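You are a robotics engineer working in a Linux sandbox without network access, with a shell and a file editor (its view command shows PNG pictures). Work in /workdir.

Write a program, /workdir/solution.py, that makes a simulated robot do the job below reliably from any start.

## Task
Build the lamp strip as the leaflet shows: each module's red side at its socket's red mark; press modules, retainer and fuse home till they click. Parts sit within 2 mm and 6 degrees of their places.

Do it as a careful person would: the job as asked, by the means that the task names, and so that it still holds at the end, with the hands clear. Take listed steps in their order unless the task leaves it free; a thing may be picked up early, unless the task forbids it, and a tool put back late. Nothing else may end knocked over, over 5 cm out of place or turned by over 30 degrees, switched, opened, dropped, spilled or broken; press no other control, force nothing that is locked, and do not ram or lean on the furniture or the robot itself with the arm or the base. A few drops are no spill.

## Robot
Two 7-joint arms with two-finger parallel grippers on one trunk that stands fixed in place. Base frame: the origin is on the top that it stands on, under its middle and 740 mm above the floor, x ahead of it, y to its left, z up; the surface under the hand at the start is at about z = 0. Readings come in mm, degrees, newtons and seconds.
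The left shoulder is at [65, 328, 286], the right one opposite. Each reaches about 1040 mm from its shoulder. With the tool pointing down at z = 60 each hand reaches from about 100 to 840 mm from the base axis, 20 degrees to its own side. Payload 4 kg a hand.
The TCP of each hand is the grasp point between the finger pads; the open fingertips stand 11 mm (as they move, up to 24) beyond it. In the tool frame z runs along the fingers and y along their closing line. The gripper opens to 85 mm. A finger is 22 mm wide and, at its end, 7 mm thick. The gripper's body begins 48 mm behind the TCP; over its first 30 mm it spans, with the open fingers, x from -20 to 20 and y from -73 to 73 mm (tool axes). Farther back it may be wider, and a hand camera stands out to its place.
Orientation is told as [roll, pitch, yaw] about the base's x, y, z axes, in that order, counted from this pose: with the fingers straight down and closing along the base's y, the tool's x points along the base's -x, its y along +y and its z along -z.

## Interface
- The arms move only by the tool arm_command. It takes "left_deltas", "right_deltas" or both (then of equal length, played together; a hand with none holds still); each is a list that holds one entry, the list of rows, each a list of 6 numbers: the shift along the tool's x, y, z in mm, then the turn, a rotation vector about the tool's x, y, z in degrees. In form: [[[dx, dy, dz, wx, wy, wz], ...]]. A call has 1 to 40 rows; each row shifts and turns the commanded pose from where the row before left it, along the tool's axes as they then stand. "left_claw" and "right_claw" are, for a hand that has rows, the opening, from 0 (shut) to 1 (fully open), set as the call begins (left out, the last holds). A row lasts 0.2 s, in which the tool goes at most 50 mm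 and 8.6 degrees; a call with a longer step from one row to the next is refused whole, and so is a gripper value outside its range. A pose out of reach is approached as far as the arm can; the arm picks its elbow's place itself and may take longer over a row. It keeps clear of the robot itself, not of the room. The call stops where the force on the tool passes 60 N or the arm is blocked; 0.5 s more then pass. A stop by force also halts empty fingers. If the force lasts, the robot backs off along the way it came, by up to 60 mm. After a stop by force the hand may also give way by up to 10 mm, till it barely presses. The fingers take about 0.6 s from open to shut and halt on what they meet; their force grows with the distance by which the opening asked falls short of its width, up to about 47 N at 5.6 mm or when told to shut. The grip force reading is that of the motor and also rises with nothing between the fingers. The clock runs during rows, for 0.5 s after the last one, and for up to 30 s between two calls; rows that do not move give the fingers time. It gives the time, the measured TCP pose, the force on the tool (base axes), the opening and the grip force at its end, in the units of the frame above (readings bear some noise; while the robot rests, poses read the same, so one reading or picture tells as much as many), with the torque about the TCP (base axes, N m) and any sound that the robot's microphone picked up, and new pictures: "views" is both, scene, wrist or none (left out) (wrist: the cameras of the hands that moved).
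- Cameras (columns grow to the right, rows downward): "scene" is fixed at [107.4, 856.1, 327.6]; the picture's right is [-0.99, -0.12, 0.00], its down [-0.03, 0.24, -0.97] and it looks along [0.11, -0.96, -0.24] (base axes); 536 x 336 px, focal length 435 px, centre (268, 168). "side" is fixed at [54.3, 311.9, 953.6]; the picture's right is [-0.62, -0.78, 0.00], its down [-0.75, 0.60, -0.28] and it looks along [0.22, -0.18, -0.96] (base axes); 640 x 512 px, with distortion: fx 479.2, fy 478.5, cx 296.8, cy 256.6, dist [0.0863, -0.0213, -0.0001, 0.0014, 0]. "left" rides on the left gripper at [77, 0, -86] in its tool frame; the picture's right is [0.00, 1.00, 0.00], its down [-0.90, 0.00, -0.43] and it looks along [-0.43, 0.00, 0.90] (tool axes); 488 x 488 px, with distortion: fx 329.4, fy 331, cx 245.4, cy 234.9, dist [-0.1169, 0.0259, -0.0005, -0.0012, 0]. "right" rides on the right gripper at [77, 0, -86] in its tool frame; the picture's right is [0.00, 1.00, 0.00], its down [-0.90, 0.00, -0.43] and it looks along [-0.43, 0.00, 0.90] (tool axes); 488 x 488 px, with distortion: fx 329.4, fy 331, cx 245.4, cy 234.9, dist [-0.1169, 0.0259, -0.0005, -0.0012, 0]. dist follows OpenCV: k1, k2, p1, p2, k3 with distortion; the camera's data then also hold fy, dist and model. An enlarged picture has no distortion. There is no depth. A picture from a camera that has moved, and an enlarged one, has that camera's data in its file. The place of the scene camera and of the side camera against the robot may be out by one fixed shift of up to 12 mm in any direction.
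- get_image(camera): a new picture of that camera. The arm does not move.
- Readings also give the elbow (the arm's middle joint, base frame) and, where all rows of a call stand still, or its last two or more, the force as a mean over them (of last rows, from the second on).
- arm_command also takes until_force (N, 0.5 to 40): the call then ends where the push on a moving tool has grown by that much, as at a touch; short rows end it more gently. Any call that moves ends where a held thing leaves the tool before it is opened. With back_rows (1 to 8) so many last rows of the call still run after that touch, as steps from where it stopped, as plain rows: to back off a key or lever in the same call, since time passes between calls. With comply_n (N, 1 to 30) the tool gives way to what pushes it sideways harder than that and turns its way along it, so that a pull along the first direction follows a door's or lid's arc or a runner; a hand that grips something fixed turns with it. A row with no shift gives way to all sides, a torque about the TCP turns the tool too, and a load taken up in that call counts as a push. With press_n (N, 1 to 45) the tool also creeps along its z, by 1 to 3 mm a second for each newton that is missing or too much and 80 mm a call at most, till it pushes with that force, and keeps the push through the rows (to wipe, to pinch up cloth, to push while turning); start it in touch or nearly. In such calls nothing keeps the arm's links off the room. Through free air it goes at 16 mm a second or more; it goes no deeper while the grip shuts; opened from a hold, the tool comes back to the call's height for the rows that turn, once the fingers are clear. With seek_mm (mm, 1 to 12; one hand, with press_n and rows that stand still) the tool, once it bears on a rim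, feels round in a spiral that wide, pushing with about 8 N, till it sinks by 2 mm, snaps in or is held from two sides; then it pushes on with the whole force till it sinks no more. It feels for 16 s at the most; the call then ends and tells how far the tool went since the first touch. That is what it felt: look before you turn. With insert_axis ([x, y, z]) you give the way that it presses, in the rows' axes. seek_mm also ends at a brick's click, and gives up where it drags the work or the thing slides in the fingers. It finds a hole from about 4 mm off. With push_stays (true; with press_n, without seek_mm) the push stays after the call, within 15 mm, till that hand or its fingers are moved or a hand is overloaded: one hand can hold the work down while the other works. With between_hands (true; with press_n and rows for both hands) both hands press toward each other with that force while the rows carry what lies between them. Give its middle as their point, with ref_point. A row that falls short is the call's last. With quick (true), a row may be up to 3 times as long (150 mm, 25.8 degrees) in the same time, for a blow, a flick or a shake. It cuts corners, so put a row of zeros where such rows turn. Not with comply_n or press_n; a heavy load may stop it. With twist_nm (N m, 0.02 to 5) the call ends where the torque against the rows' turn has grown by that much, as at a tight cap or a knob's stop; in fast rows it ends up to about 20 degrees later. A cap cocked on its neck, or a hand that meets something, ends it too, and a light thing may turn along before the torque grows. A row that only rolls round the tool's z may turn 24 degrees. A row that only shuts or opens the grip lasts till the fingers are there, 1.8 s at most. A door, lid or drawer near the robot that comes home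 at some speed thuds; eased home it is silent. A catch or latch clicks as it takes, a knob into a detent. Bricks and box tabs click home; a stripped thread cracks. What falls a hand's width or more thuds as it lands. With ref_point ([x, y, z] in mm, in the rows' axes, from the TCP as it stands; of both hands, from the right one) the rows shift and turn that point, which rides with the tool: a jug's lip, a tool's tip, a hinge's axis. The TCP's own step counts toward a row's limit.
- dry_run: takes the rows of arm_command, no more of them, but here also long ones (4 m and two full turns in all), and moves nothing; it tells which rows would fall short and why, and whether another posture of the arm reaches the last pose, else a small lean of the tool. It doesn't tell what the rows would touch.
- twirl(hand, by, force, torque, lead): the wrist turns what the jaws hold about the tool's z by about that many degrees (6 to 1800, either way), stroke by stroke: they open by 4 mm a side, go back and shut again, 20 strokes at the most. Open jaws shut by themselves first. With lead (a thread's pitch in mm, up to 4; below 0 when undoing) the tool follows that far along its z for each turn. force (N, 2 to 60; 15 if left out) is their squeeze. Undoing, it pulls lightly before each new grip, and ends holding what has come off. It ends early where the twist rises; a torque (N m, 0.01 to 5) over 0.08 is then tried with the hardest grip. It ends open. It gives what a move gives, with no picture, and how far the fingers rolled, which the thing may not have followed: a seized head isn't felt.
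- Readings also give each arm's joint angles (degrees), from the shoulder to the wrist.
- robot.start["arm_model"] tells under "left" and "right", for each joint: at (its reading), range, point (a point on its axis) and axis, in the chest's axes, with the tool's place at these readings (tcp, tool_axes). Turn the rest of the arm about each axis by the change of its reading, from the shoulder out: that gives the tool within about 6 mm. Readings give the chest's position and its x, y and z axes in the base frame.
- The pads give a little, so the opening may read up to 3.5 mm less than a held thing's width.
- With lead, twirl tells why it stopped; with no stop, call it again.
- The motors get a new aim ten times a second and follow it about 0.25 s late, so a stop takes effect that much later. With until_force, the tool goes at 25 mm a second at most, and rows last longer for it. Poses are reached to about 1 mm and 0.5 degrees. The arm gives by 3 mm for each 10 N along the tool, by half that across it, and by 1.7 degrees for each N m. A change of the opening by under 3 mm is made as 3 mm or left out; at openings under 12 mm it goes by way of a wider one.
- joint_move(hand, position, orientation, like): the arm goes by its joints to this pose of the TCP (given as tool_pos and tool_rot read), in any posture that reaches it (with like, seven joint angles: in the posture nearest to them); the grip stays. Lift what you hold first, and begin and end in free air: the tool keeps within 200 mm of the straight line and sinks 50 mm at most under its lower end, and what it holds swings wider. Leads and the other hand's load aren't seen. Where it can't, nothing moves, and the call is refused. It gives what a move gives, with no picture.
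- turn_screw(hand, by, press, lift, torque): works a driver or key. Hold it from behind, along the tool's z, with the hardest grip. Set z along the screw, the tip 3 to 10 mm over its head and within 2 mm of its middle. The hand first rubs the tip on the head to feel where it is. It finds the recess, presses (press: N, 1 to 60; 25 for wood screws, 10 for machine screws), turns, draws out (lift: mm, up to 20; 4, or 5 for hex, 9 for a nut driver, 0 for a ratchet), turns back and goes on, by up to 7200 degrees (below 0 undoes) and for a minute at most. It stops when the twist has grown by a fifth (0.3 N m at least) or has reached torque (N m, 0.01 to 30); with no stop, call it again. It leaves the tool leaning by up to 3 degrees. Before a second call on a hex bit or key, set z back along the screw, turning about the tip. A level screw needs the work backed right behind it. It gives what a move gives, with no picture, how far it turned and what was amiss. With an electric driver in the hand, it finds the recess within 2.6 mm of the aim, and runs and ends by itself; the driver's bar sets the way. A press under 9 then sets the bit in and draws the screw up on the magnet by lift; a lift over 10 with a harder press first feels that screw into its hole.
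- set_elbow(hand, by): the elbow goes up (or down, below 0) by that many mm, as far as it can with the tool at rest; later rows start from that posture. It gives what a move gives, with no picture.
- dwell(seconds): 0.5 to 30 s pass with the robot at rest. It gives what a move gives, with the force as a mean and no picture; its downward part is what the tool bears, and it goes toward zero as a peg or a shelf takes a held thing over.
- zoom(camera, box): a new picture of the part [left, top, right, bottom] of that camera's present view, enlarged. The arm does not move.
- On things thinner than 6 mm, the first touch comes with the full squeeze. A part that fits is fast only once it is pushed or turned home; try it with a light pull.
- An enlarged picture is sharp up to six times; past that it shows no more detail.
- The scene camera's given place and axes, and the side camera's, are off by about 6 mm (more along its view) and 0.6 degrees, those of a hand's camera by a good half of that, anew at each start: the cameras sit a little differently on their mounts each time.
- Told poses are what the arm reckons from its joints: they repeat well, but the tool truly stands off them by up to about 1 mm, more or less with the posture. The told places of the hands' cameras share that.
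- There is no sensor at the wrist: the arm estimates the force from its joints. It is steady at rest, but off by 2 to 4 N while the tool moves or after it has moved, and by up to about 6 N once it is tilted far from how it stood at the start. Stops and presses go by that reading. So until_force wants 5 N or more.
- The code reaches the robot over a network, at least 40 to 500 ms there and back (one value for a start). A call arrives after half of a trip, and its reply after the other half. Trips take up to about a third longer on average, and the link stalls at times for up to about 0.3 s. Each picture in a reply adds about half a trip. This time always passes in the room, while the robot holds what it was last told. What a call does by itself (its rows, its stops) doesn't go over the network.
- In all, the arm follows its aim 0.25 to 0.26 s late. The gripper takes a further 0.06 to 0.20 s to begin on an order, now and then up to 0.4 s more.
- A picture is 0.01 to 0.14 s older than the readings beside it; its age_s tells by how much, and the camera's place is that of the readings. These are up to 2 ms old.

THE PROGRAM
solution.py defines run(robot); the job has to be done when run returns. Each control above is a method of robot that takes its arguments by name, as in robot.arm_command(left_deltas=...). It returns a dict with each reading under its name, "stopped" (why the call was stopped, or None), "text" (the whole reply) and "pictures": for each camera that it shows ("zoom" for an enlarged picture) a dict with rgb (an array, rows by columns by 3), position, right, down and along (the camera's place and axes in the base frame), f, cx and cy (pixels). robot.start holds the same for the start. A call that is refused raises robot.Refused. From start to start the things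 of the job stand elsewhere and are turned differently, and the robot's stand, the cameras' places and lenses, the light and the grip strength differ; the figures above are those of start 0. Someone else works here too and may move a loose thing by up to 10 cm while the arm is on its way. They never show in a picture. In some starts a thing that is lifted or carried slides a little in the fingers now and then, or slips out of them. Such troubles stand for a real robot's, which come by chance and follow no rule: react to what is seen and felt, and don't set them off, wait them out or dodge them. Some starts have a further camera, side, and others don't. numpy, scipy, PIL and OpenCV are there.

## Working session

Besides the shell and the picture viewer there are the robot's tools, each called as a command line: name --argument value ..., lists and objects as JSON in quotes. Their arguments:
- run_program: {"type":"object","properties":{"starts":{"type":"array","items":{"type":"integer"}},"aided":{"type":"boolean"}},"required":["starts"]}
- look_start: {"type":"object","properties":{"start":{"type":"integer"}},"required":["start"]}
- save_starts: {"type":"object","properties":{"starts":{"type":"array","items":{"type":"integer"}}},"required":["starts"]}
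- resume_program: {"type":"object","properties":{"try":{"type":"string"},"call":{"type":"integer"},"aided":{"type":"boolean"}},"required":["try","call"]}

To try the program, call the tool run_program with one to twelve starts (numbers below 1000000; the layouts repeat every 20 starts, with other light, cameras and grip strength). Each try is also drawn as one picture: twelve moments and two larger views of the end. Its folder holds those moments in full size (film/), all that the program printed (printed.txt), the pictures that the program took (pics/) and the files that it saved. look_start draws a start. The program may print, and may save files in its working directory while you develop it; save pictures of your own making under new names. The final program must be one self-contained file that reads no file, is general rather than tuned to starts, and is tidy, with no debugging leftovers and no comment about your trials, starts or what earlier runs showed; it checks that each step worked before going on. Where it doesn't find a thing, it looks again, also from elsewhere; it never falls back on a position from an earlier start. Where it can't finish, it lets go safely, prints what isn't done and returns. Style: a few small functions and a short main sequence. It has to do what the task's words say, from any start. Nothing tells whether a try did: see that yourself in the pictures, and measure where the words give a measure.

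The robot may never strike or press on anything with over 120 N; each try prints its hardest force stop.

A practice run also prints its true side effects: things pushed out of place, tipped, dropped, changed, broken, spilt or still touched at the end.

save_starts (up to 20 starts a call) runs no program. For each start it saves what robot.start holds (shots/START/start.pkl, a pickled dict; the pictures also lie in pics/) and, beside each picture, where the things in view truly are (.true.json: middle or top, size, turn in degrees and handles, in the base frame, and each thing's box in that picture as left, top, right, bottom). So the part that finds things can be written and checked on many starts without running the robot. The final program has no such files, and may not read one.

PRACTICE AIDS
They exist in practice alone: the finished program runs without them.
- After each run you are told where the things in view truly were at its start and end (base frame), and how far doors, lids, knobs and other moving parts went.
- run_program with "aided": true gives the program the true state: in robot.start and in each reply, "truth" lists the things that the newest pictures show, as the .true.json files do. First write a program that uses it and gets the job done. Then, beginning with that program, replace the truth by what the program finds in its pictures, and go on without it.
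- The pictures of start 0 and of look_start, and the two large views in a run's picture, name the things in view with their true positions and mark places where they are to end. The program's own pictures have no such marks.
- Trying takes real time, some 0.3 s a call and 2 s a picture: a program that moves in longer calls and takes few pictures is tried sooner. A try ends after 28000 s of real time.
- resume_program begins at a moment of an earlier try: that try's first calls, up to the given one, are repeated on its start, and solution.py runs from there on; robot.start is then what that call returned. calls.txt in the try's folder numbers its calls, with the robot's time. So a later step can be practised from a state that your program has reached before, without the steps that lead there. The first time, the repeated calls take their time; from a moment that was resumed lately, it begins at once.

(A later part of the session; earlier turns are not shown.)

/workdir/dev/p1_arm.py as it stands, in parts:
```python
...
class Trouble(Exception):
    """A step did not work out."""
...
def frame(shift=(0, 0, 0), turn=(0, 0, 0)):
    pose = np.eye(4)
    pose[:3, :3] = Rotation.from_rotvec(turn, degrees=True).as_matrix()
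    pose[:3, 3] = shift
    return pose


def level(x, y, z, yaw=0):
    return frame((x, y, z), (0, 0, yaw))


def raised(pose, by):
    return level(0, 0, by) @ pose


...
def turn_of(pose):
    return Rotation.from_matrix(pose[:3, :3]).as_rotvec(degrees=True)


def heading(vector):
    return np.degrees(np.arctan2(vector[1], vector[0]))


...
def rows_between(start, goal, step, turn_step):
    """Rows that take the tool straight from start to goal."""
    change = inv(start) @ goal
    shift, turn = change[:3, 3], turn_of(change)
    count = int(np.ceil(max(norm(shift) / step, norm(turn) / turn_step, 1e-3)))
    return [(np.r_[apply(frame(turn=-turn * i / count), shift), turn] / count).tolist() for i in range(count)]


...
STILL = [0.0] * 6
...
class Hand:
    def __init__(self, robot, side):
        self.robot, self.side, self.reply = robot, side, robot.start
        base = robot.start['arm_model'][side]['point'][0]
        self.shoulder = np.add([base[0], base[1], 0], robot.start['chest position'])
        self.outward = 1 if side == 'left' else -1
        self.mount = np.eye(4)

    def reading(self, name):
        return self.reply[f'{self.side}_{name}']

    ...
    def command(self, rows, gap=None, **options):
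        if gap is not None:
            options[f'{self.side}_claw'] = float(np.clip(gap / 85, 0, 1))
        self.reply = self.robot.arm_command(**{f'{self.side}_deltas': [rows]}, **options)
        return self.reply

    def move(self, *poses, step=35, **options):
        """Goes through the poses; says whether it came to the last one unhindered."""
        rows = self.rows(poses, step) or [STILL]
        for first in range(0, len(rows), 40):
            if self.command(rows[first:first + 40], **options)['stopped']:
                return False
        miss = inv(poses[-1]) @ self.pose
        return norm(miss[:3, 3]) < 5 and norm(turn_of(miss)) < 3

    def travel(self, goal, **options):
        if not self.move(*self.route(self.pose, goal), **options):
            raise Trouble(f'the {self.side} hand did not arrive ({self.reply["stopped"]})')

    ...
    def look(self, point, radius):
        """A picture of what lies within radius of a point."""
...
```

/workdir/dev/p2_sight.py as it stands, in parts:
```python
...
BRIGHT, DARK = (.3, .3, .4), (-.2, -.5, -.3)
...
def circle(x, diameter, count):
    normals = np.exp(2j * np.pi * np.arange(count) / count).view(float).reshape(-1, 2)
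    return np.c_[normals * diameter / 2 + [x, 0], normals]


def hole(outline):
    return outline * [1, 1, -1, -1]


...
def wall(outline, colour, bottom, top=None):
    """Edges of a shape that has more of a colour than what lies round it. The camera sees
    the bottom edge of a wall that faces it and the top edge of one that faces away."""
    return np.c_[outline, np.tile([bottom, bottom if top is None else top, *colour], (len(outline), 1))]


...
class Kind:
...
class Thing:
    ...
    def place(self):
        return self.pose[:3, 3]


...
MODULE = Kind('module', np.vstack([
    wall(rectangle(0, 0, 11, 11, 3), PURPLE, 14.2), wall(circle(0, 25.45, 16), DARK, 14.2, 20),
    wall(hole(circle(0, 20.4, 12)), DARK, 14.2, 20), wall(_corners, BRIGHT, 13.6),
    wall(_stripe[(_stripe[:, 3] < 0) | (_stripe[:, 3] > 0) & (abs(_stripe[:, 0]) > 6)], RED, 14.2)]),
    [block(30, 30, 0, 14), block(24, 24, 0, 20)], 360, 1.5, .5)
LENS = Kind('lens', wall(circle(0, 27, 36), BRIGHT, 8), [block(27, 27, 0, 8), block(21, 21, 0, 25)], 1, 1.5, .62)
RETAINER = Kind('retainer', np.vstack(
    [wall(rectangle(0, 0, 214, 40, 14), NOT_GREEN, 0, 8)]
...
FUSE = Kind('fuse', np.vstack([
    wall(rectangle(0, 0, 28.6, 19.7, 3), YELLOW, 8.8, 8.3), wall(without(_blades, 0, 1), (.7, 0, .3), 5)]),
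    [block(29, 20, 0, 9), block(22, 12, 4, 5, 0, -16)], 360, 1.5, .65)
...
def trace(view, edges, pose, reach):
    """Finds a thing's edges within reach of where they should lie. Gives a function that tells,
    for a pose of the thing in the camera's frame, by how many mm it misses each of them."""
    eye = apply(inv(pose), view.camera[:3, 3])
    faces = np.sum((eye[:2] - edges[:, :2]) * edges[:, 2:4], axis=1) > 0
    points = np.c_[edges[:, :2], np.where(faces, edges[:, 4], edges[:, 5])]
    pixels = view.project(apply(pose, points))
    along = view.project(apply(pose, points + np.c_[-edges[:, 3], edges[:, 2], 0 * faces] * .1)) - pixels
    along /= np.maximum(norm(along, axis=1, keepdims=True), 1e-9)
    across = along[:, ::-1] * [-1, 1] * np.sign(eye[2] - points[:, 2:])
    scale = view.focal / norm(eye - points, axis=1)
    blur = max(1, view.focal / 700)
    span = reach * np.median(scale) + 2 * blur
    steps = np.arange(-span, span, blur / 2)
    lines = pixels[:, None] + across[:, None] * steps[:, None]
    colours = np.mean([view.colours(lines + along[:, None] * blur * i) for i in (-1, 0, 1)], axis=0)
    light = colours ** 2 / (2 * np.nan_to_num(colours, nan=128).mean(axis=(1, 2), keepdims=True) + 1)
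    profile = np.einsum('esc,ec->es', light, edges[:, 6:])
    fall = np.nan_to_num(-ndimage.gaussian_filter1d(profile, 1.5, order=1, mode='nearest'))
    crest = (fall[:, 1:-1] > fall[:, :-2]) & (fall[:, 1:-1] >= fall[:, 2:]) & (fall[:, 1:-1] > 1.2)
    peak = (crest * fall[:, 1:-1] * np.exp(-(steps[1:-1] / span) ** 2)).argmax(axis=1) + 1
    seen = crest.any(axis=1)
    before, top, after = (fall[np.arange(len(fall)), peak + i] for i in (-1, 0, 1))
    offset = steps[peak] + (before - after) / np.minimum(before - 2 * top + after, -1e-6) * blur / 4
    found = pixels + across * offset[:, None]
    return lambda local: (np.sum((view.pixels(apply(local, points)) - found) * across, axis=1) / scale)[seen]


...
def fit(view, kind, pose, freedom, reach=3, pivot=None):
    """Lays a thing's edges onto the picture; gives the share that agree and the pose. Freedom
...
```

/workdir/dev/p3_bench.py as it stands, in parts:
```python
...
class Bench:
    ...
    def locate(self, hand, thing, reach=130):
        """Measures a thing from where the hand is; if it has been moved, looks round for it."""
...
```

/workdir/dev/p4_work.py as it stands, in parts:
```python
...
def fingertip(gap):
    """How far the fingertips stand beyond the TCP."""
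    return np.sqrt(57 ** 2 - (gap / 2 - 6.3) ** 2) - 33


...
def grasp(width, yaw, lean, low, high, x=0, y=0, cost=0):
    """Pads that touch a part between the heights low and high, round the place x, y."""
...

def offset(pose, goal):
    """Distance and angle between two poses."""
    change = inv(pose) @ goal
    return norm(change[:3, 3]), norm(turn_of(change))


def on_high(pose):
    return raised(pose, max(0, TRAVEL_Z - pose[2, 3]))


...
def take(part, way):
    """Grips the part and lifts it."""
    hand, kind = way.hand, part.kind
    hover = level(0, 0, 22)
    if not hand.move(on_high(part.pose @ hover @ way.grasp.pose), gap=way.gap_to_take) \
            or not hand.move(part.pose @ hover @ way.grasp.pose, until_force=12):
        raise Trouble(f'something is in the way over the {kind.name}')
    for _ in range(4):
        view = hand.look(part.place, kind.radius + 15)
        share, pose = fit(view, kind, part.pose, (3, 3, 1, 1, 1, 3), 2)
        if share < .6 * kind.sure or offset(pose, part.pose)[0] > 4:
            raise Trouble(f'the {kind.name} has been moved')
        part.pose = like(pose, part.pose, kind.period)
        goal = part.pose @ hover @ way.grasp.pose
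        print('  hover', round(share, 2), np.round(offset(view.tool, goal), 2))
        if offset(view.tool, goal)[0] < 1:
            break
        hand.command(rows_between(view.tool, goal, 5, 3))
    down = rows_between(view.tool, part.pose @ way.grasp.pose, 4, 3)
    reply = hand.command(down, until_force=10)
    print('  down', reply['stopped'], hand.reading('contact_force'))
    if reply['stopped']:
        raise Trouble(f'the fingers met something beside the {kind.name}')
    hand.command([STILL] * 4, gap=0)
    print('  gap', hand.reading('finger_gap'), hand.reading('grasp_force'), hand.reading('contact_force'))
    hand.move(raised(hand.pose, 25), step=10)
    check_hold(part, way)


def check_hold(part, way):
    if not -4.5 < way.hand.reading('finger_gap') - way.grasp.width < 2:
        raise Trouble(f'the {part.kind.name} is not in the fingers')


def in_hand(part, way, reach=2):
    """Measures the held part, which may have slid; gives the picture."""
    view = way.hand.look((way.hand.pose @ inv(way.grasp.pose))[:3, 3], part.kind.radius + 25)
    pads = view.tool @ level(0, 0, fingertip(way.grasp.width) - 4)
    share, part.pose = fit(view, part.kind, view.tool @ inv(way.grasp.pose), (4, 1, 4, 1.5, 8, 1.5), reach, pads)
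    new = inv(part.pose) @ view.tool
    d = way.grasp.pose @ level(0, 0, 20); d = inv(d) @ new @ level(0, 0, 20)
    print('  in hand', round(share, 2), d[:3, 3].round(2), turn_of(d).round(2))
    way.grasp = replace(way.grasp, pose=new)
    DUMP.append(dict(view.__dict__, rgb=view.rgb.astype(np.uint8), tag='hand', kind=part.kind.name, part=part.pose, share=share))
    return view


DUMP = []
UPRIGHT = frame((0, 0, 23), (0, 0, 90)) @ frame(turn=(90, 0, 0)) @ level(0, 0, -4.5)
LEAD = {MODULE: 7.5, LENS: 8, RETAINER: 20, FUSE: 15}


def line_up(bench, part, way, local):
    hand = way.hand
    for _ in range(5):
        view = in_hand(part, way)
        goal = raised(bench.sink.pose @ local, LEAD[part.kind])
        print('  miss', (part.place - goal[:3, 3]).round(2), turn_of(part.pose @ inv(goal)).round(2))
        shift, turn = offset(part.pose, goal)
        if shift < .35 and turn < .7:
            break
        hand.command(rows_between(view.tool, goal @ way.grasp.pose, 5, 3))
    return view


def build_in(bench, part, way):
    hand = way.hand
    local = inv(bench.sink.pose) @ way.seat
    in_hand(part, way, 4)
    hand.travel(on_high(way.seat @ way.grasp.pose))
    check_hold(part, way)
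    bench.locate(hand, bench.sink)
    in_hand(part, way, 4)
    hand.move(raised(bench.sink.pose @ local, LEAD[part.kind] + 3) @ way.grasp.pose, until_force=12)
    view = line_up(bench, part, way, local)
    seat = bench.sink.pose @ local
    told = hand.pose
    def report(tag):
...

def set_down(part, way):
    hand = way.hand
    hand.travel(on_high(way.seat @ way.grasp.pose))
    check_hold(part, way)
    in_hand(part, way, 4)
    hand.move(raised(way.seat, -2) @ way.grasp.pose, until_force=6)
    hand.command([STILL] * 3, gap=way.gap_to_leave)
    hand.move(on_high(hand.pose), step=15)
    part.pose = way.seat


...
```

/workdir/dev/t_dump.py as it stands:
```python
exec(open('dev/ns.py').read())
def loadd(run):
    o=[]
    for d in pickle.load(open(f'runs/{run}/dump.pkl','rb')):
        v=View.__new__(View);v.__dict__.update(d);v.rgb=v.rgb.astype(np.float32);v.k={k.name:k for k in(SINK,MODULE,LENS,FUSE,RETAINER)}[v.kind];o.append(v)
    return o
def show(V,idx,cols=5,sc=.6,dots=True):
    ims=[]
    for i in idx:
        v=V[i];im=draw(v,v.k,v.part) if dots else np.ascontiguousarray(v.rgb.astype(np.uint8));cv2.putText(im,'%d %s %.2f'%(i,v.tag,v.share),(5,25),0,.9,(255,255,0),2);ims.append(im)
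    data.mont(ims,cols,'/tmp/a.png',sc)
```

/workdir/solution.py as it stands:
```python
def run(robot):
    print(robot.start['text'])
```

```bash
cd /workdir && python3 - <<'E'
a=open('dev/p1_arm.py').read()
a=a.replace('''        miss = inv(poses[-1]) @ self.pose
        return norm(miss[:3, 3]) < 5 and norm(turn_of(miss)) < 3
''','''        shift, turn = offset(self.pose, poses[-1])
        return shift < 20 and turn < 4
''')
a=a.replace('''def heading(vector):''','''def offset(pose, goal):
    """Distance and angle between two poses."""
    change = inv(pose) @ goal
    return norm(change[:3, 3]), norm(turn_of(change))


def heading(vector):''')
a=a.replace('''        self.reply = self.robot.arm_command(**{f'{self.side}_deltas': [rows]}, **options)
''','''        self.reply = self.robot.arm_command(**{f'{self.side}_deltas': [rows]}, **options)
        self.heard += ' '.join(line for line in self.reply['text'].splitlines() if line.startswith('heard'))
        if 'heard' in self.reply['text'] or self.reply['stopped']: print('     >>', self.reply['clock'], self.reply['stopped'], [l for l in self.reply['text'].splitlines() if 'heard' in l])
''').replace('''        self.mount = np.eye(4)
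''','''        self.mount = np.eye(4)
        self.heard = ''
''')
open('dev/p1_arm.py','w').write(a)

s=open('dev/p2_sight.py').read()
s=s.replace('''    points = np.c_[edges[:, :2], np.where(faces, edges[:, 4], edges[:, 5])]
    pixels''','''    points = np.c_[edges[:, :2], np.where(faces, edges[:, 4], edges[:, 5])]
    pixels''')
s=s.replace('''RETAINER = Kind(''','''_rim, _barrel = circle(0, 27, 48), circle(0, 21.6, 48)
HELD_LENS = replace(LENS, sure=.4, edges=np.vstack([      # as seen from its +x side, between the fingers
    wall(_rim[_rim[:, 2] > .4], BRIGHT, 5.5), wall(_rim[(_rim[:, 2] > .4) | (_rim[:, 2] < -.7)], BRIGHT, 8),
    wall(hole(_barrel[_barrel[:, 2] > .4]), BRIGHT, 8), wall(_barrel[_barrel[:, 2] < -.2], BRIGHT, 17)]))
RETAINER = Kind(''')
open('dev/p2_sight.py','w').write(s)

w=open('dev/p4_work.py').read()
w=w.replace('''def offset(pose, goal):
    """Distance and angle between two poses."""
    change = inv(pose) @ goal
    return norm(change[:3, 3]), norm(turn_of(change))


''','')
a=w.index("    hand.move(raised(hand.pose, 25), step=10)");b=w.index("def set_down")
w=w[:a]+'''    check_hold(part, way)
    before = part.pose
    view = in_hand(part, way)
    DUMP[-1].update(tag='grip', before=before)
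    hand.move(raised(hand.pose, 25), step=10)
    check_hold(part, way)


def check_hold(part, way):
    if not -4.5 < way.hand.reading('finger_gap') - way.grasp.width < 2:
        print('gap', way.hand.reading('finger_gap'))
        raise Trouble(f'the {part.kind.name} is not in the fingers')


def in_hand(part, way):
    """Measures the held part, which may have slid down; gives the picture."""
    hand, kind = way.hand, part.kind
    view = hand.look((hand.pose @ inv(way.grasp.pose))[:3, 3], kind.radius + 20)
    pads = view.tool @ level(0, 0, fingertip(way.grasp.width) - 4)
    former = view.tool @ inv(way.grasp.pose)
    turn, freedom = np.eye(4), (3, 1, 3, 1.5, 6, 1.5)
    if kind is LENS:
        kind, freedom = HELD_LENS, (.7, .7, 2, 1, 1, 1)
        turn = level(0, 0, 0, heading(way.grasp.pose[:3, 0]))
    fits = [fit(view, kind, raised(former @ turn, -slide), freedom, 1.5, pads) for slide in (0, 2, 4, 6, 8, -2, -4)]
    share, pose = max(fits, key=lambda found: found[0] - offset(found[1], former @ turn)[0] / 100)
    part.pose = pose @ inv(turn)
    print('  in hand', round(share, 2), (part.place - former[:3, 3]).round(2), turn_of(inv(view.tool) @ part.pose @ inv(former) @ view.tool).round(2))
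    way.grasp = replace(way.grasp, pose=inv(part.pose) @ view.tool)
    DUMP.append(dict(view.__dict__, rgb=view.rgb.astype(np.uint8), tag='hand', kind=part.kind.name, part=pose, share=share))
    return view


DUMP = []
UPRIGHT = frame((0, 0, 23), (0, 0, 90)) @ frame(turn=(90, 0, 0)) @ level(0, 0, -4.5)
LEAD = {MODULE: 7.5, LENS: 8, RETAINER: 20, FUSE: 15}


def line_up(part, way, goal):
    for left in (3, 2, 1, 0):
        view = in_hand(part, way)
        print('  miss', (part.place - goal[:3, 3]).round(2), turn_of(part.pose @ inv(goal)).round(2))
        if not left or norm((part.place - goal[:3, 3]) / (1, 1, 3)) < .6 and offset(part.pose, goal)[1] < .8:
            return view
        way.hand.command(rows_between(view.tool, goal @ way.grasp.pose, 5, 3))


def build_in(bench, part, way):
    hand = way.hand
    local = inv(bench.sink.pose) @ way.seat
    in_hand(part, way)
    lookout = on_high(way.seat @ way.grasp.pose)
    if part.kind is RETAINER:
        lookout = min((lookout @ level(0, y, 0) for y in (-75, 75)), key=hand.strain)
    hand.travel(lookout)
    check_hold(part, way)
    bench.locate(hand, bench.sink)
    in_hand(part, way)
    seat = bench.sink.pose @ local
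    hand.move(on_high(seat @ way.grasp.pose))
    hand.move(raised(seat, LEAD[part.kind] + 3) @ way.grasp.pose, until_force=12)
    view = line_up(part, way, raised(seat, LEAD[part.kind]))
    told = hand.pose
    def report(tag):
        print('  ', tag, 'height %.1f' % ((hand.pose @ inv(told) @ view.tool @ inv(way.grasp.pose))[2, 3] - seat[2, 3]), hand.reading('contact_force'), hand.reading('finger_gap'))
    hand.command(rows_between(view.tool, raised(view.tool, seat[2, 3] - part.place[2] - 2), 2, 3), until_force=8)
    report('touch')
    in_hand(part, way); print('  at', (inv(seat) @ part.pose)[:3, 3].round(2), turn_of(inv(seat) @ part.pose).round(1))
    if part.kind is not LENS:
        hand.command([STILL] * 12, press_n=45, insert_axis=(-hand.pose[2, :3]).tolist())
        report('press')
        in_hand(part, way); print('  at', (inv(seat) @ part.pose)[:3, 3].round(2), turn_of(inv(seat) @ part.pose).round(1))
    hand.command([STILL] * 3, gap=way.gap_to_leave)
    hand.move(on_high(hand.pose), step=15)
    view = hand.look(seat[:3, 3], part.kind.radius + 40)
    share, pose = fit(view, part.kind, seat, (3, 3, 3, 3, 3, 3), 2)
    DUMP.append(dict(view.__dict__, rgb=view.rgb.astype(np.uint8), tag='after', kind=part.kind.name, part=pose, share=share, seat=seat))
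    print('  after', round(share, 2), (inv(seat) @ pose)[:3, 3].round(2), turn_of(inv(seat) @ pose).round(1))
    bench.seat(part, local)
    return local


'''+w[b:]
w=w.replace("    in_hand(part, way, 4)\n    hand.move(raised(way.seat","    in_hand(part, way)\n    hand.move(raised(way.seat")
open('dev/p4_work.py','w').write(w)
E
cat dev/p[0-9]_*.py > solution.py
```

```text
(no output)
```

run_program --starts '[0,1,3,4]'

```text
start 0: the program ran to its end; ended at 611 s after 320 calls; force stops 0; side effects: none; picture: runs/011_start0/film.png
truly, at the start (base frame, mm): finned heat sink middle [245.0, 90.0, 40.0], turned -90.0 degrees; frosted lens middle [209.0, -243.0, 19.0], turned 52.0 degrees; frosted lens middle [381.0, -147.0, 19.0], turned 8.0 degrees; frosted lens middle [426.0, -9.0, 19.0], turned -58.0 degrees; white lamp module middle [170.0, 295.0, 16.0], turned 132.0 degrees; white lamp module middle [288.0, 364.0, 16.0], turned 86.0 degrees; white lamp module middle [385.0, 285.0, 16.0], turned -154.0 degrees; black lens retainer middle [365.0, 90.0, 22.0], turned -90.0 degrees; yellow blade fuse middle [443.0, -118.0, 11.0], turned 47.0 degrees; lamp strip leaflet middle [586.0, 71.0, 133.0], turned -89.0 degrees; lamp strip kit board middle [305.0, 90.0, 10.0], turned -90.0 degrees; beige work t-shirt middle [325.0, 686.0, 41.0], its own corners (two of the hem, then the upper outer ends) [[189.0, 730.0, 2.0], [325.0, 705.0, 1.0], [239.0, 609.0, 3.0], [255.0, 765.0, 1.0]], the middle of its top edge [464.0, 677.0, 9.0], 13% lying open
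truly, at the end (base frame, mm): finned heat sink middle [243.0, 89.0, 40.0], turned -90.0 degrees; frosted lens middle [243.0, 50.0, 65.0], turned 77.0 degrees; frosted lens middle [243.0, 109.0, 65.0], turned 12.0 degrees; frosted lens middle [243.0, 169.0, 65.0], turned 17.0 degrees; white lamp module middle [243.0, 169.0, 48.0], turned -90.0 degrees; white lamp module middle [243.0, 49.0, 48.0], turned -90.0 degrees; white lamp module middle [243.0, 109.0, 48.0], turned -90.0 degrees; black lens retainer middle [243.0, 109.0, 66.0], turned -90.0 degrees; yellow blade fuse middle [240.0, -99.0, 11.0], turned -172.0 degrees; beige work t-shirt middle [325.0, 686.0, 41.0], its own corners (two of the hem, then the upper outer ends) [[189.0, 730.0, 2.0], [325.0, 705.0, 1.0], [239.0, 609.0, 3.0], [255.0, 765.0, 1.0]], the middle of its top edge [464.0, 677.0, 9.0], 13% lying open
.15]
  in hand 0.62 [ 0.01 -0.26 -0.12] [0.16 0.03 0.02]
located heat sink 0.52 [243.7  91.9  37.3] -89.5
  in hand 0.56 [ 0.03 -0.28  0.48] [-0.14  0.31  0.02]
  in hand 0.47 [-0.06 -0.06 -1.42] [-0.09 -0.75 -0.06]
  miss [0.12 1.49 1.41] [-0.63 -0.32 -0.17]
  in hand 0.47 [0.11 0.38 0.89] [0.06 0.4  0.09]
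  miss [0.56 0.1  1.39] [ 0.29 -0.24  0.23]
  in hand 0.48 [-0.11 -0.01 -0.29] [ 0.15 -0.16 -0.03]
  miss [-1.01 -0.04 -0.62] [-0.45  0.38 -0.24]
  in hand 0.44 [ 0.03 -0.14 -0.13] [-0.26 -0.04 -0.04]
  miss [ 0.35  0.03 -0.01] [ 0.09 -0.33  0.29]
     >> 536.4 stopped in row 11 (right hand): the force on the tool changed by as much as was asked; the commanded pose now lies on the row's line, as far along as the tool got []
   touch height 1.1 [-1.6, 1.0, 0.5] 39.9
  in hand 0.47 [-0.06 -0.43 -0.18] [-0.16  0.01 -0.03]
  at [-0.68 -0.2   0.9 ] [-0.2  0.2  0.2]
     >> 540.4 None ['heard: snap']
   press height -0.9 [-4.8, -13.8, 44.7] 39.9
  in hand 0.59 [0.06 0.39 0.5 ] [ 0.18 -0.48  0.07]
  at [-0.14 -0.21 -0.22] [-0.1  0.4  0.1]
  after 0.35 [-1.44  0.25  0.38] [ 0.5  1.2 -0. ]
way fuse True left cost 17.8 43 43 [245. -14.  60.] [  68.   80.    0.   31.   35.  100. -133.] [72. 61.  0. 68. 12. 94. 13.]
located fuse 1.0 [ 441.1 -121.7    6.4] 151.9
  hover 1.0 [0.55 0.64]
  down None [-2.1, -0.4, 1.5]
  gap 28.8 47.3 [-2.1, -0.4, 1.7]
  in hand 0.86 [ 0.07  0.63 -3.58] [-0.53  3.25 -0.09]
  in hand 0.82 [-0.16 -0.25  1.02] [-0.68 -0.88 -0.16]
located heat sink 0.47 [242.3  91.2  37.9] -89.3
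  in hand 0.58 [-0.98  0.03  0.14] [ 0.59  3.87 -0.7 ]
  in hand 0.62 [-0.58 -5.43  0.71] [ 0.05 -7.11  0.2 ]
  miss [-1.49 -4.18  3.85] [ 7.29  0.17 -0.05]
  in hand 0.66 [ 0.98  5.11 -1.49] [ 0.93  8.15 -0.18]
  miss [ 1.2   5.13 -1.22] [-8.33 -1.1  -0.56]
  in hand 0.54 [-0.84 -4.15 -0.2 ] [-0.1  -1.16  0.25]
  miss [-0.9  -3.84 -0.32] [ 1.05  0.28 -0.22]
  in hand 0.62 [-0.04 -2.27  1.23] [-0.02 -8.65  0.38]
  miss [-0.36 -3.05  1.25] [ 8.92  0.58 -0.04]
     >> 594.6 stopped in row 5 (left hand): the force on the tool changed by as much as was asked; the commanded pose now lies on the row's line, as far along as the tool got []
   touch height 13.2 [-1.1, -1.6, 2.7] 28.8
  in hand 0.62 [-0.19 -0.07 -0.47] [-0.34  3.05 -0.22]
  at [-0.47 13.01  3.29] [ 5.9  0.3 -0.6]
   press height -2.8 [-1.7, -12.4, 39.7] 28.8
  in hand 0.32 [ -0.03  -2.35 -10.02] [ 0.38  3.3  -0.23]
  at [ -0.4  -12.6   15.06] [ 3.   0.3 -0. ]
  after 0.2 [-1.07 -2.21  1.85] [-1.4 -0.6 -0.1]

start 1: the program ran to its end; ended at 207 s after 102 calls; force stops 0; side effects: none; picture: runs/011_start1/film.png
truly, at the start (base frame, mm): finned heat sink middle [295.0, 140.0, 40.0], turned -90.0 degrees; frosted lens middle [174.0, 34.0, 13.0], turned 3.0 degrees; frosted lens middle [348.0, -132.0, 19.0], turned -90.0 degrees; frosted lens middle [296.0, -45.0, 19.0], turned 41.0 degrees; white lamp module middle [230.0, 253.0, 16.0], turned -179.0 degrees; white lamp module middle [357.0, 385.0, 16.0], turned -93.0 degrees; white lamp module middle [443.0, 343.0, 16.0], turned 67.0 degrees; black lens retainer middle [415.0, 140.0, 22.0], turned -90.0 degrees; yellow blade fuse middle [486.0, -81.0, 11.0], turned 63.0 degrees; lamp strip leaflet middle [631.0, 94.0, 133.0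], turned -90.0 degrees; beige work t-shirt middle [375.0, 736.0, 41.0], its own corners (two of the hem, then the upper outer ends) [[239.0, 780.0, 2.0], [375.0, 755.0, 1.0], [289.0, 659.0, 3.0], [305.0, 815.0, 1.0]], the middle of its top edge [515.0, 727.0, 9.0], 13% lying open; lamp strip kit board middle [355.0, 140.0, 10.0], turned -90.0 degrees
truly, at the end (base frame, mm): finned heat sink middle [294.0, 139.0, 40.0], turned -90.0 degrees; frosted lens middle [174.0, 34.0, 13.0], turned 3.0 degrees; frosted lens middle [348.0, -132.0, 19.0], turned -90.0 degrees; frosted lens middle [296.0, -45.0, 19.0], turned 41.0 degrees; white lamp module middle [294.0, 159.0, 48.0], turned -90.0 degrees; white lamp module middle [357.0, 385.0, 16.0], turned -93.0 degrees; white lamp module middle [294.0, 99.0, 48.0], turned -90.0 degrees; black lens retainer middle [415.0, 140.0, 22.0], turned -90.0 degrees; yellow blade fuse middle [486.0, -81.0, 11.0], turned 64.0 degrees; lamp strip kit board middle [355.0, 140.0, 10.0], turned -90.0 degrees; beige work t-shirt middle [375.0, 736.0, 41.0], its own corners (two of the hem, then the upper outer ends) [[239.0, 780.0, 2.0], [375.0, 755.0, 1.0], [289.0, 659.0, 3.0], [305.0, 815.0, 1.0]], the middle of its top edge [515.0, 727.0, 9.0], 13% lying open; lamp strip leaflet middle [631.0, 94.0, 133.0], turned -90.0 degrees
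481.6 -86.1   6.1] 150
found stand 1.0 [414.2 -60.3   4.9] 0
found lens 1.0 [175.2  34.5   5.3] 3
found lens 1.0 [295.3 -45.6   7.6] 0
found lens 0.86 [ 346.9 -131.9    5.2] 7
way module True left cost 1.8 44 44 [294. 101.  38.] [ -2.  34.   0. 121.  -1.  23. -64.] [ 44.  27.   0. 127.  -1.  26.  47.]
located module 0.96 [442.1 342.7   6.9] 67.0
  hover 0.97 [2.52 0.28]
  hover 0.99 [0.72 0.27]
  down None [1.3, 0.1, -1.8]
  gap 30.0 60.7 [1.3, 0.2, -1.4]
  in hand 0.71 [-0.23 -0.27  0.39] [ 0.2   0.08 -0.09]
  in hand 0.71 [-0.02 -0.02 -0.09] [ 0.03  0.14 -0.05]
located heat sink 0.61 [294.1 139.7  38.6] -90.1
  in hand 0.64 [-0.05 -0.06 -2.55] [-0.18  0.35  0.13]
  in hand 0.63 [-0.04  0.02  0.04] [-0.08 -0.13  0.01]
  miss [-1.28  0.34  3.59] [ 0.06  0.14 -0.03]
  in hand 0.7 [ 0.03  0.01 -0.03] [0.03 0.06 0.02]
  miss [ 0.21 -0.35 -0.27] [ 0.05 -0.56 -0.06]
   touch height 1.1 [1.1, 1.1, 4.7] 30.0
  in hand 0.69 [-0.05 -0.11  0.18] [-0.16 -0.02 -0.  ]
  at [0.72 0.39 0.78] [ 0.4  0.  -0. ]
     >> 158.0 None ['heard: snap']
   press height -0.8 [-4.2, 7.4, 45.9] 30.0
  in hand 0.76 [-0.09  0.08  0.91] [-0.43  0.24 -0.02]
  at [ 0.39  0.33 -0.12] [ 0.  -0.4 -0. ]
  after 0.96 [ 0.02 -0.28  0.24] [ 0.1 -0.3 -0.2]
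way module True right cost 2.2 44 44 [294. 160.  39.] [ 71.  53.   0.  76.  -7.  47. -66.] [64. 46.  0. 84. -0. 50. 26.]
located module 0.96 [229.7 254.1   7. ] -179.4
  hover 0.93 [1.55 0.09]
  hover 0.94 [0.56 0.1 ]
  down None [-0.1, 2.5, 0.2]
  gap 30.0 60.9 [-0.2, 2.4, 0.3]
  in hand 0.73 [ 0.13 -0.08 -0.42] [-0.24  0.24  0.28]
  in hand 0.71 [0.06 0.02 0.06] [ 0.06 -0.04 -0.05]
located heat sink 0.71 [293.4 141.2  38.6] -90.3
  in hand 0.74 [ 0.   -0.27 -4.21] [ 0.06 -0.32 -0.12]
  in hand 0.73 [-0.   -0.15 -0.16] [-0.01 -0.04  0.13]
  miss [-1.17  0.39  2.63] [ 0.15  0.15 -0.19]
  in hand 0.71 [-0.02  0.01  0.03] [ 0.06 -0.04 -0.04]
  miss [0.24 0.28 0.08] [ 0.1   0.24 -0.15]
     >> 199.1 stopped in row 5 (right hand): the force on the tool changed by as much as was asked; the commanded pose now lies on the row's line, as far along as the tool got []
   touch height 1.6 [-0.8, 1.4, 1.7] 30.0
  in hand 0.73 [0.01 0.02 0.07] [-0.03 -0.02  0.03]
  at [ 0.07 -0.    2.06] [-0.   0.1  0.1]
     >> 202.4 None ['heard: snap']
   press height -1.7 [-6.7, -15.4, 45.5] 30.0
  in hand 0.77 [-0.06 -0.28  1.13] [ 0.17  0.04 -0.02]
  at [ 0.05  0.13 -0.32] [0.1 0.  0.1]
  after 0.96 [ 0.62 -0.43  0.56] [0.  0.2 0.3]
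TROUBLE no hand can take the module

start 3: the program ran to its end; ended at 445 s after 285 calls; force stops 0; side effects: lamp fuse is still touched; picture: runs/011_start3/film.png
truly, at the start (base frame, mm): finned heat sink middle [297.0, 51.0, 40.0], turned -89.0 degrees; frosted lens middle [267.0, -249.0, 19.0], turned -157.0 degrees; frosted lens middle [400.0, -233.0, 19.0], turned 166.0 degrees; frosted lens middle [335.0, -157.0, 19.0], turned -15.0 degrees; white lamp module middle [230.0, 308.0, 16.0], turned 99.0 degrees; white lamp module middle [291.0, 329.0, 16.0], turned 177.0 degrees; white lamp module middle [412.0, 207.0, 16.0], turned -19.0 degrees; black lens retainer middle [417.0, 53.0, 22.0], turned -89.0 degrees; yellow blade fuse middle [488.0, -138.0, 11.0], turned 134.0 degrees; lamp strip leaflet middle [625.0, 40.0, 133.0], turned -90.0 degrees; lamp strip kit board middle [357.0, 52.0, 10.0], turned -89.0 degrees; beige work t-shirt middle [375.0, 636.0, 41.0], its own corners (two of the hem, then the upper outer ends) [[239.0, 680.0, 2.0], [375.0, 655.0, 1.0], [289.0, 559.0, 3.0], [305.0, 715.0, 1.0]], the middle of its top edge [515.0, 627.0, 9.0], 13% lying open
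truly, at the end (base frame, mm): finned heat sink middle [294.0, 51.0, 40.0], turned -89.0 degrees; frosted lens middle [295.0, 11.0, 65.0], turned -152.0 degrees; frosted lens middle [294.0, 71.0, 65.0], turned -103.0 degrees; frosted lens middle [293.0, 131.0, 65.0], turned 49.0 degrees; white lamp module middle [293.0, 131.0, 48.0], turned -90.0 degrees; white lamp module middle [294.0, 71.0, 48.0], turned -89.0 degrees; white lamp module middle [295.0, 11.0, 48.0], turned -89.0 degrees; black lens retainer middle [294.0, 71.0, 66.0], turned -89.0 degrees; yellow blade fuse middle [297.0, -55.0, 119.0], turned 90.0 degrees; lamp strip kit board middle [357.0, 52.0, 10.0], turned -89.0 degrees; beige work t-shirt middle [375.0, 636.0, 41.0], its own corners (two of the hem, then the upper outer ends) [[239.0, 680.0, 2.0], [375.0, 655.0, 1.0], [289.0, 559.0, 3.0], [305.0, 715.0, 1.0]], the middle of its top edge [515.0, 627.0, 9.0], 13% lying open; lamp strip leaflet middle [625.0, 40.0, 133.0], turned -90.0 degrees
96.2  49.4  38.4] -89.4
  in hand 0.66 [-0.    0.62 -0.89] [ 0.02 -0.42 -0.01]
  in hand 0.76 [ 0.   -0.96  1.5 ] [-0.    0.97 -0.  ]
  miss [-0.02 -1.02  5.07] [-0.93  0.12 -0.14]
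  in hand 0.73 [-0.   -0.32  0.36] [ 0.05  0.34 -0.  ]
  miss [-0.16  0.03 -0.06] [-0.36 -0.13 -0.1 ]
   touch height 1.4 [0.5, 3.2, 8.4] 22.1
  in hand 0.76 [-0.01 -0.14  0.13] [ 0.02  0.13 -0.  ]
  at [-0.1  -0.64  1.56] [-0.7 -0.  -0.1]
  after 0.89 [ 0.45  0.6  -0.07] [-0.5 -0.1  0. ]
way retainer True left cost 0.7 54 54 [296.  69.  62.] [ 38.  40.   0. 105.   0.  35.  51.] [ 48.  26.   0. 122.   0.  31.  41.]
located retainer 0.58 [418.   52.2  18.3] 90.6
  hover 0.5 [0.91 0.35]
  down None [1.1, 2.1, 1.7]
  gap 39.9 50.7 [0.5, 2.4, 0.9]
  in hand 0.38 [-0.17  0.52 -0.33] [-0.45 -0.05  0.23]
  in hand 0.64 [-0.04 -0.38 -0.03] [-0.52 -0.17  0.01]
located heat sink 0.61 [295.8  50.4  37.6] -89.4
  in hand 0.62 [-0.04 -0.02  0.01] [-0.19  0.23  0.02]
  in hand 0.47 [ 0.13 -0.08 -0.14] [ 0.63  0.14 -0.03]
  miss [ 0.52 -0.77  2.97] [ 0.07 -0.83  0.03]
  in hand 0.55 [ 0.01  0.04 -0.11] [ 0.42 -0.24  0.  ]
  miss [ 0.17  0.4  -0.16] [ 0.02 -0.57  0.01]
     >> 379.6 stopped in row 11 (left hand): the force on the tool changed by as much as was asked; the commanded pose now lies on the row's line, as far along as the tool got []
   touch height 2.1 [1.3, 2.1, 2.1] 39.9
  in hand 0.55 [0.01 0.05 0.02] [-0.15  0.26  0.  ]
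  at [-0.35 -0.19  2.13] [ 0.1  0.2 -0. ]
     >> 383.0 None ['heard: snap']
   press height -1.2 [-7.5, 7.9, 43.5] 39.9
  in hand 0.52 [-0.03  0.23  1.94] [-0.1  -0.23 -0.09]
  at [-1.04  0.06  0.78] [-0.3  0.2 -0. ]
  after 0.62 [0.31 0.63 1.05] [-0.2  0.2 -0.1]
way fuse False left cost 0.9 43 43 [431. 188.   6.] [48. 60.  0. 59.  0. 61.  1.] [ 21.  37.   0. 116.  -0.  27.  39.]
located fuse 1.0 [ 493.5 -142.1    5.8] -138.6
  hover 1.0 [1.47 1.23]
  hover 1.0 [0.56 1.  ]
  down None [1.2, 2.1, 1.9]
  gap 28.8 50.3 [1.4, 1.3, 1.4]
  in hand 0.82 [-0.14  0.44 -0.33] [-1.14 -2.38 -1.  ]
  in hand 0.74 [-0.9   1.52 -2.  ] [-0.65 -5.06 -0.22]
way fuse True right cost 9.8 43 43 [297. -64.  60.] [ 28.  69.   0.  74. -70.  67. 140.] [62. 45.  0. 95. 15. 67. 19.]
located fuse 1.0 [431.4 182.7   5.9] -151.7
  hover 1.0 [1.93 0.15]
  hover 1.0 [0.53 0.18]
  down None [-2.0, -0.6, 1.5]
  gap 28.8 51.1 [-2.0, -0.5, 1.6]
  in hand 0.88 [-1.74  2.9  -4.73] [-0.16  5.72  0.05]
  in hand 0.92 [-0.13  0.16 -0.16] [0.06 1.53 0.11]
TROUBLE the heat sink is no longer where it was

start 4: the program ran to its end; ended at 142 s after 51 calls; force stops 0; side effects: none; picture: runs/011_start4/film.png
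truly, at the start (base frame, mm): finned heat sink middle [295.0, 40.0, 40.0], turned -90.0 degrees; frosted lens middle [165.0, 93.0, 13.0], turned -177.0 degrees; frosted lens middle [292.0, -189.0, 19.0], turned 165.0 degrees; frosted lens middle [475.0, -35.0, 19.0], turned -3.0 degrees; white lamp module middle [216.0, 134.0, 16.0], turned -93.0 degrees; white lamp module middle [254.0, 240.0, 16.0], turned -133.0 degrees; white lamp module middle [433.0, 188.0, 16.0], turned 127.0 degrees; black lens retainer middle [415.0, 40.0, 22.0], turned -90.0 degrees; yellow blade fuse middle [418.0, -103.0, 11.0], turned 101.0 degrees; lamp strip kit board middle [355.0, 40.0, 10.0], turned -90.0 degrees; lamp strip leaflet middle [632.0, -10.0, 133.0], turned -88.0 degrees
truly, at the end (base frame, mm): finned heat sink middle [295.0, 40.0, 40.0], turned -90.0 degrees; frosted lens middle [165.0, 93.0, 13.0], turned -177.0 degrees; frosted lens middle [292.0, -189.0, 19.0], turned 165.0 degrees; frosted lens middle [475.0, -35.0, 19.0], turned -3.0 degrees; white lamp module middle [216.0, 134.0, 16.0], turned -93.0 degrees; white lamp module middle [312.0, 201.0, 16.0], turned -133.0 degrees; white lamp module middle [433.0, 188.0, 16.0], turned 127.0 degrees; black lens retainer middle [415.0, 40.0, 22.0], turned -90.0 degrees; yellow blade fuse middle [418.0, -103.0, 11.0], turned 102.0 degrees; beige work t-shirt middle [375.0, 636.0, 41.0], its own corners (two of the hem, then the upper outer ends) [[239.0, 680.0, 2.0], [375.0, 655.0, 1.0], [289.0, 559.0, 3.0], [305.0, 715.0, 1.0]], the middle of its top edge [514.0, 627.0, 9.0], 13% lying open; lamp strip kit board middle [355.0, 40.0, 10.0], turned -90.0 degrees; lamp strip leaflet middle [632.0, -10.0, 133.0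], turned -88.0 degrees
found heat sink 0.93 [296.4  38.5  34.4] -90
located heat sink 0.98 [293.8  41.9  40.1] -89.9
located heat sink 0.98 [295.1  41.6  41.1] -90.0
located heat sink 0.93 [295.7  40.6  41.2] -90.1
mount left [-1.6 -2.4  2.4] [-0.26  0.27  0.34] [295.4  41.2  38. ] 0.056
located heat sink 0.98 [295.7  37.9  34.8] -89.8
located heat sink 0.98 [293.2  40.7  35.9] -89.9
located heat sink 0.89 [298.3  39.4  35.6] -89.9
mount right [-1.1 -1.5 -2.2] [0.06 0.07 0.22] [295.7  40.1  37. ] 0.06
found heat sink 0.9 [295.   40.2  36.4] -90
found retainer 0.85 [414.5  41.7  18.5] 90
found module 0.91 [252.8 240.7   6.9] -133
found module 0.91 [213.1 136.6   3.3] -93
found module 0.89 [433.6 189.4   7.5] 126
found fuse 1.0 [ 418.7 -108.3    3.8] -172
found stand 1.0 [ 415.3 -160.7    1.3] 0
found lens 1.0 [167.4  94.7   5.1] -7
found lens 0.92 [474.2 -33.5   4.9] 12
found lens 0.89 [ 291.1 -186.7    5.1] 15
way module True right cost 2.2 44 44 [295. 120.  36.] [ 69.  55.   0.  71.  -6.  53. -18.] [62. 42.  0. 92. -0. 45. 28.]
located module 0.99 [254.9 240.    5.7] -133.2
TROUBLE the module has been moved
```

```bash
cd /workdir && cat > /tmp/w.py <<'E'
exec(open('dev/t_dump.py').read())
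V=[v for r in('011_start0','011_start3') for v in loadd(r) if v.k in(FUSE,RETAINER)]
print(''.join(v.kind[0] if v.tag!='after' else '|' for v in V),len(V))
f=[i for i,v in enumerate(V) if v.k is FUSE];r=[i for i,v in enumerate(V) if v.k is RETAINER]
show(V,[f[i] for i in(0,2,3,4,7,9,10,11,12)]+[r[3],r[8],r[9]],4,.75)
E
python3 /tmp/w.py
```

```text
rrrrrrrrr|fffffffff|rrrrrrr|ffff 32
```

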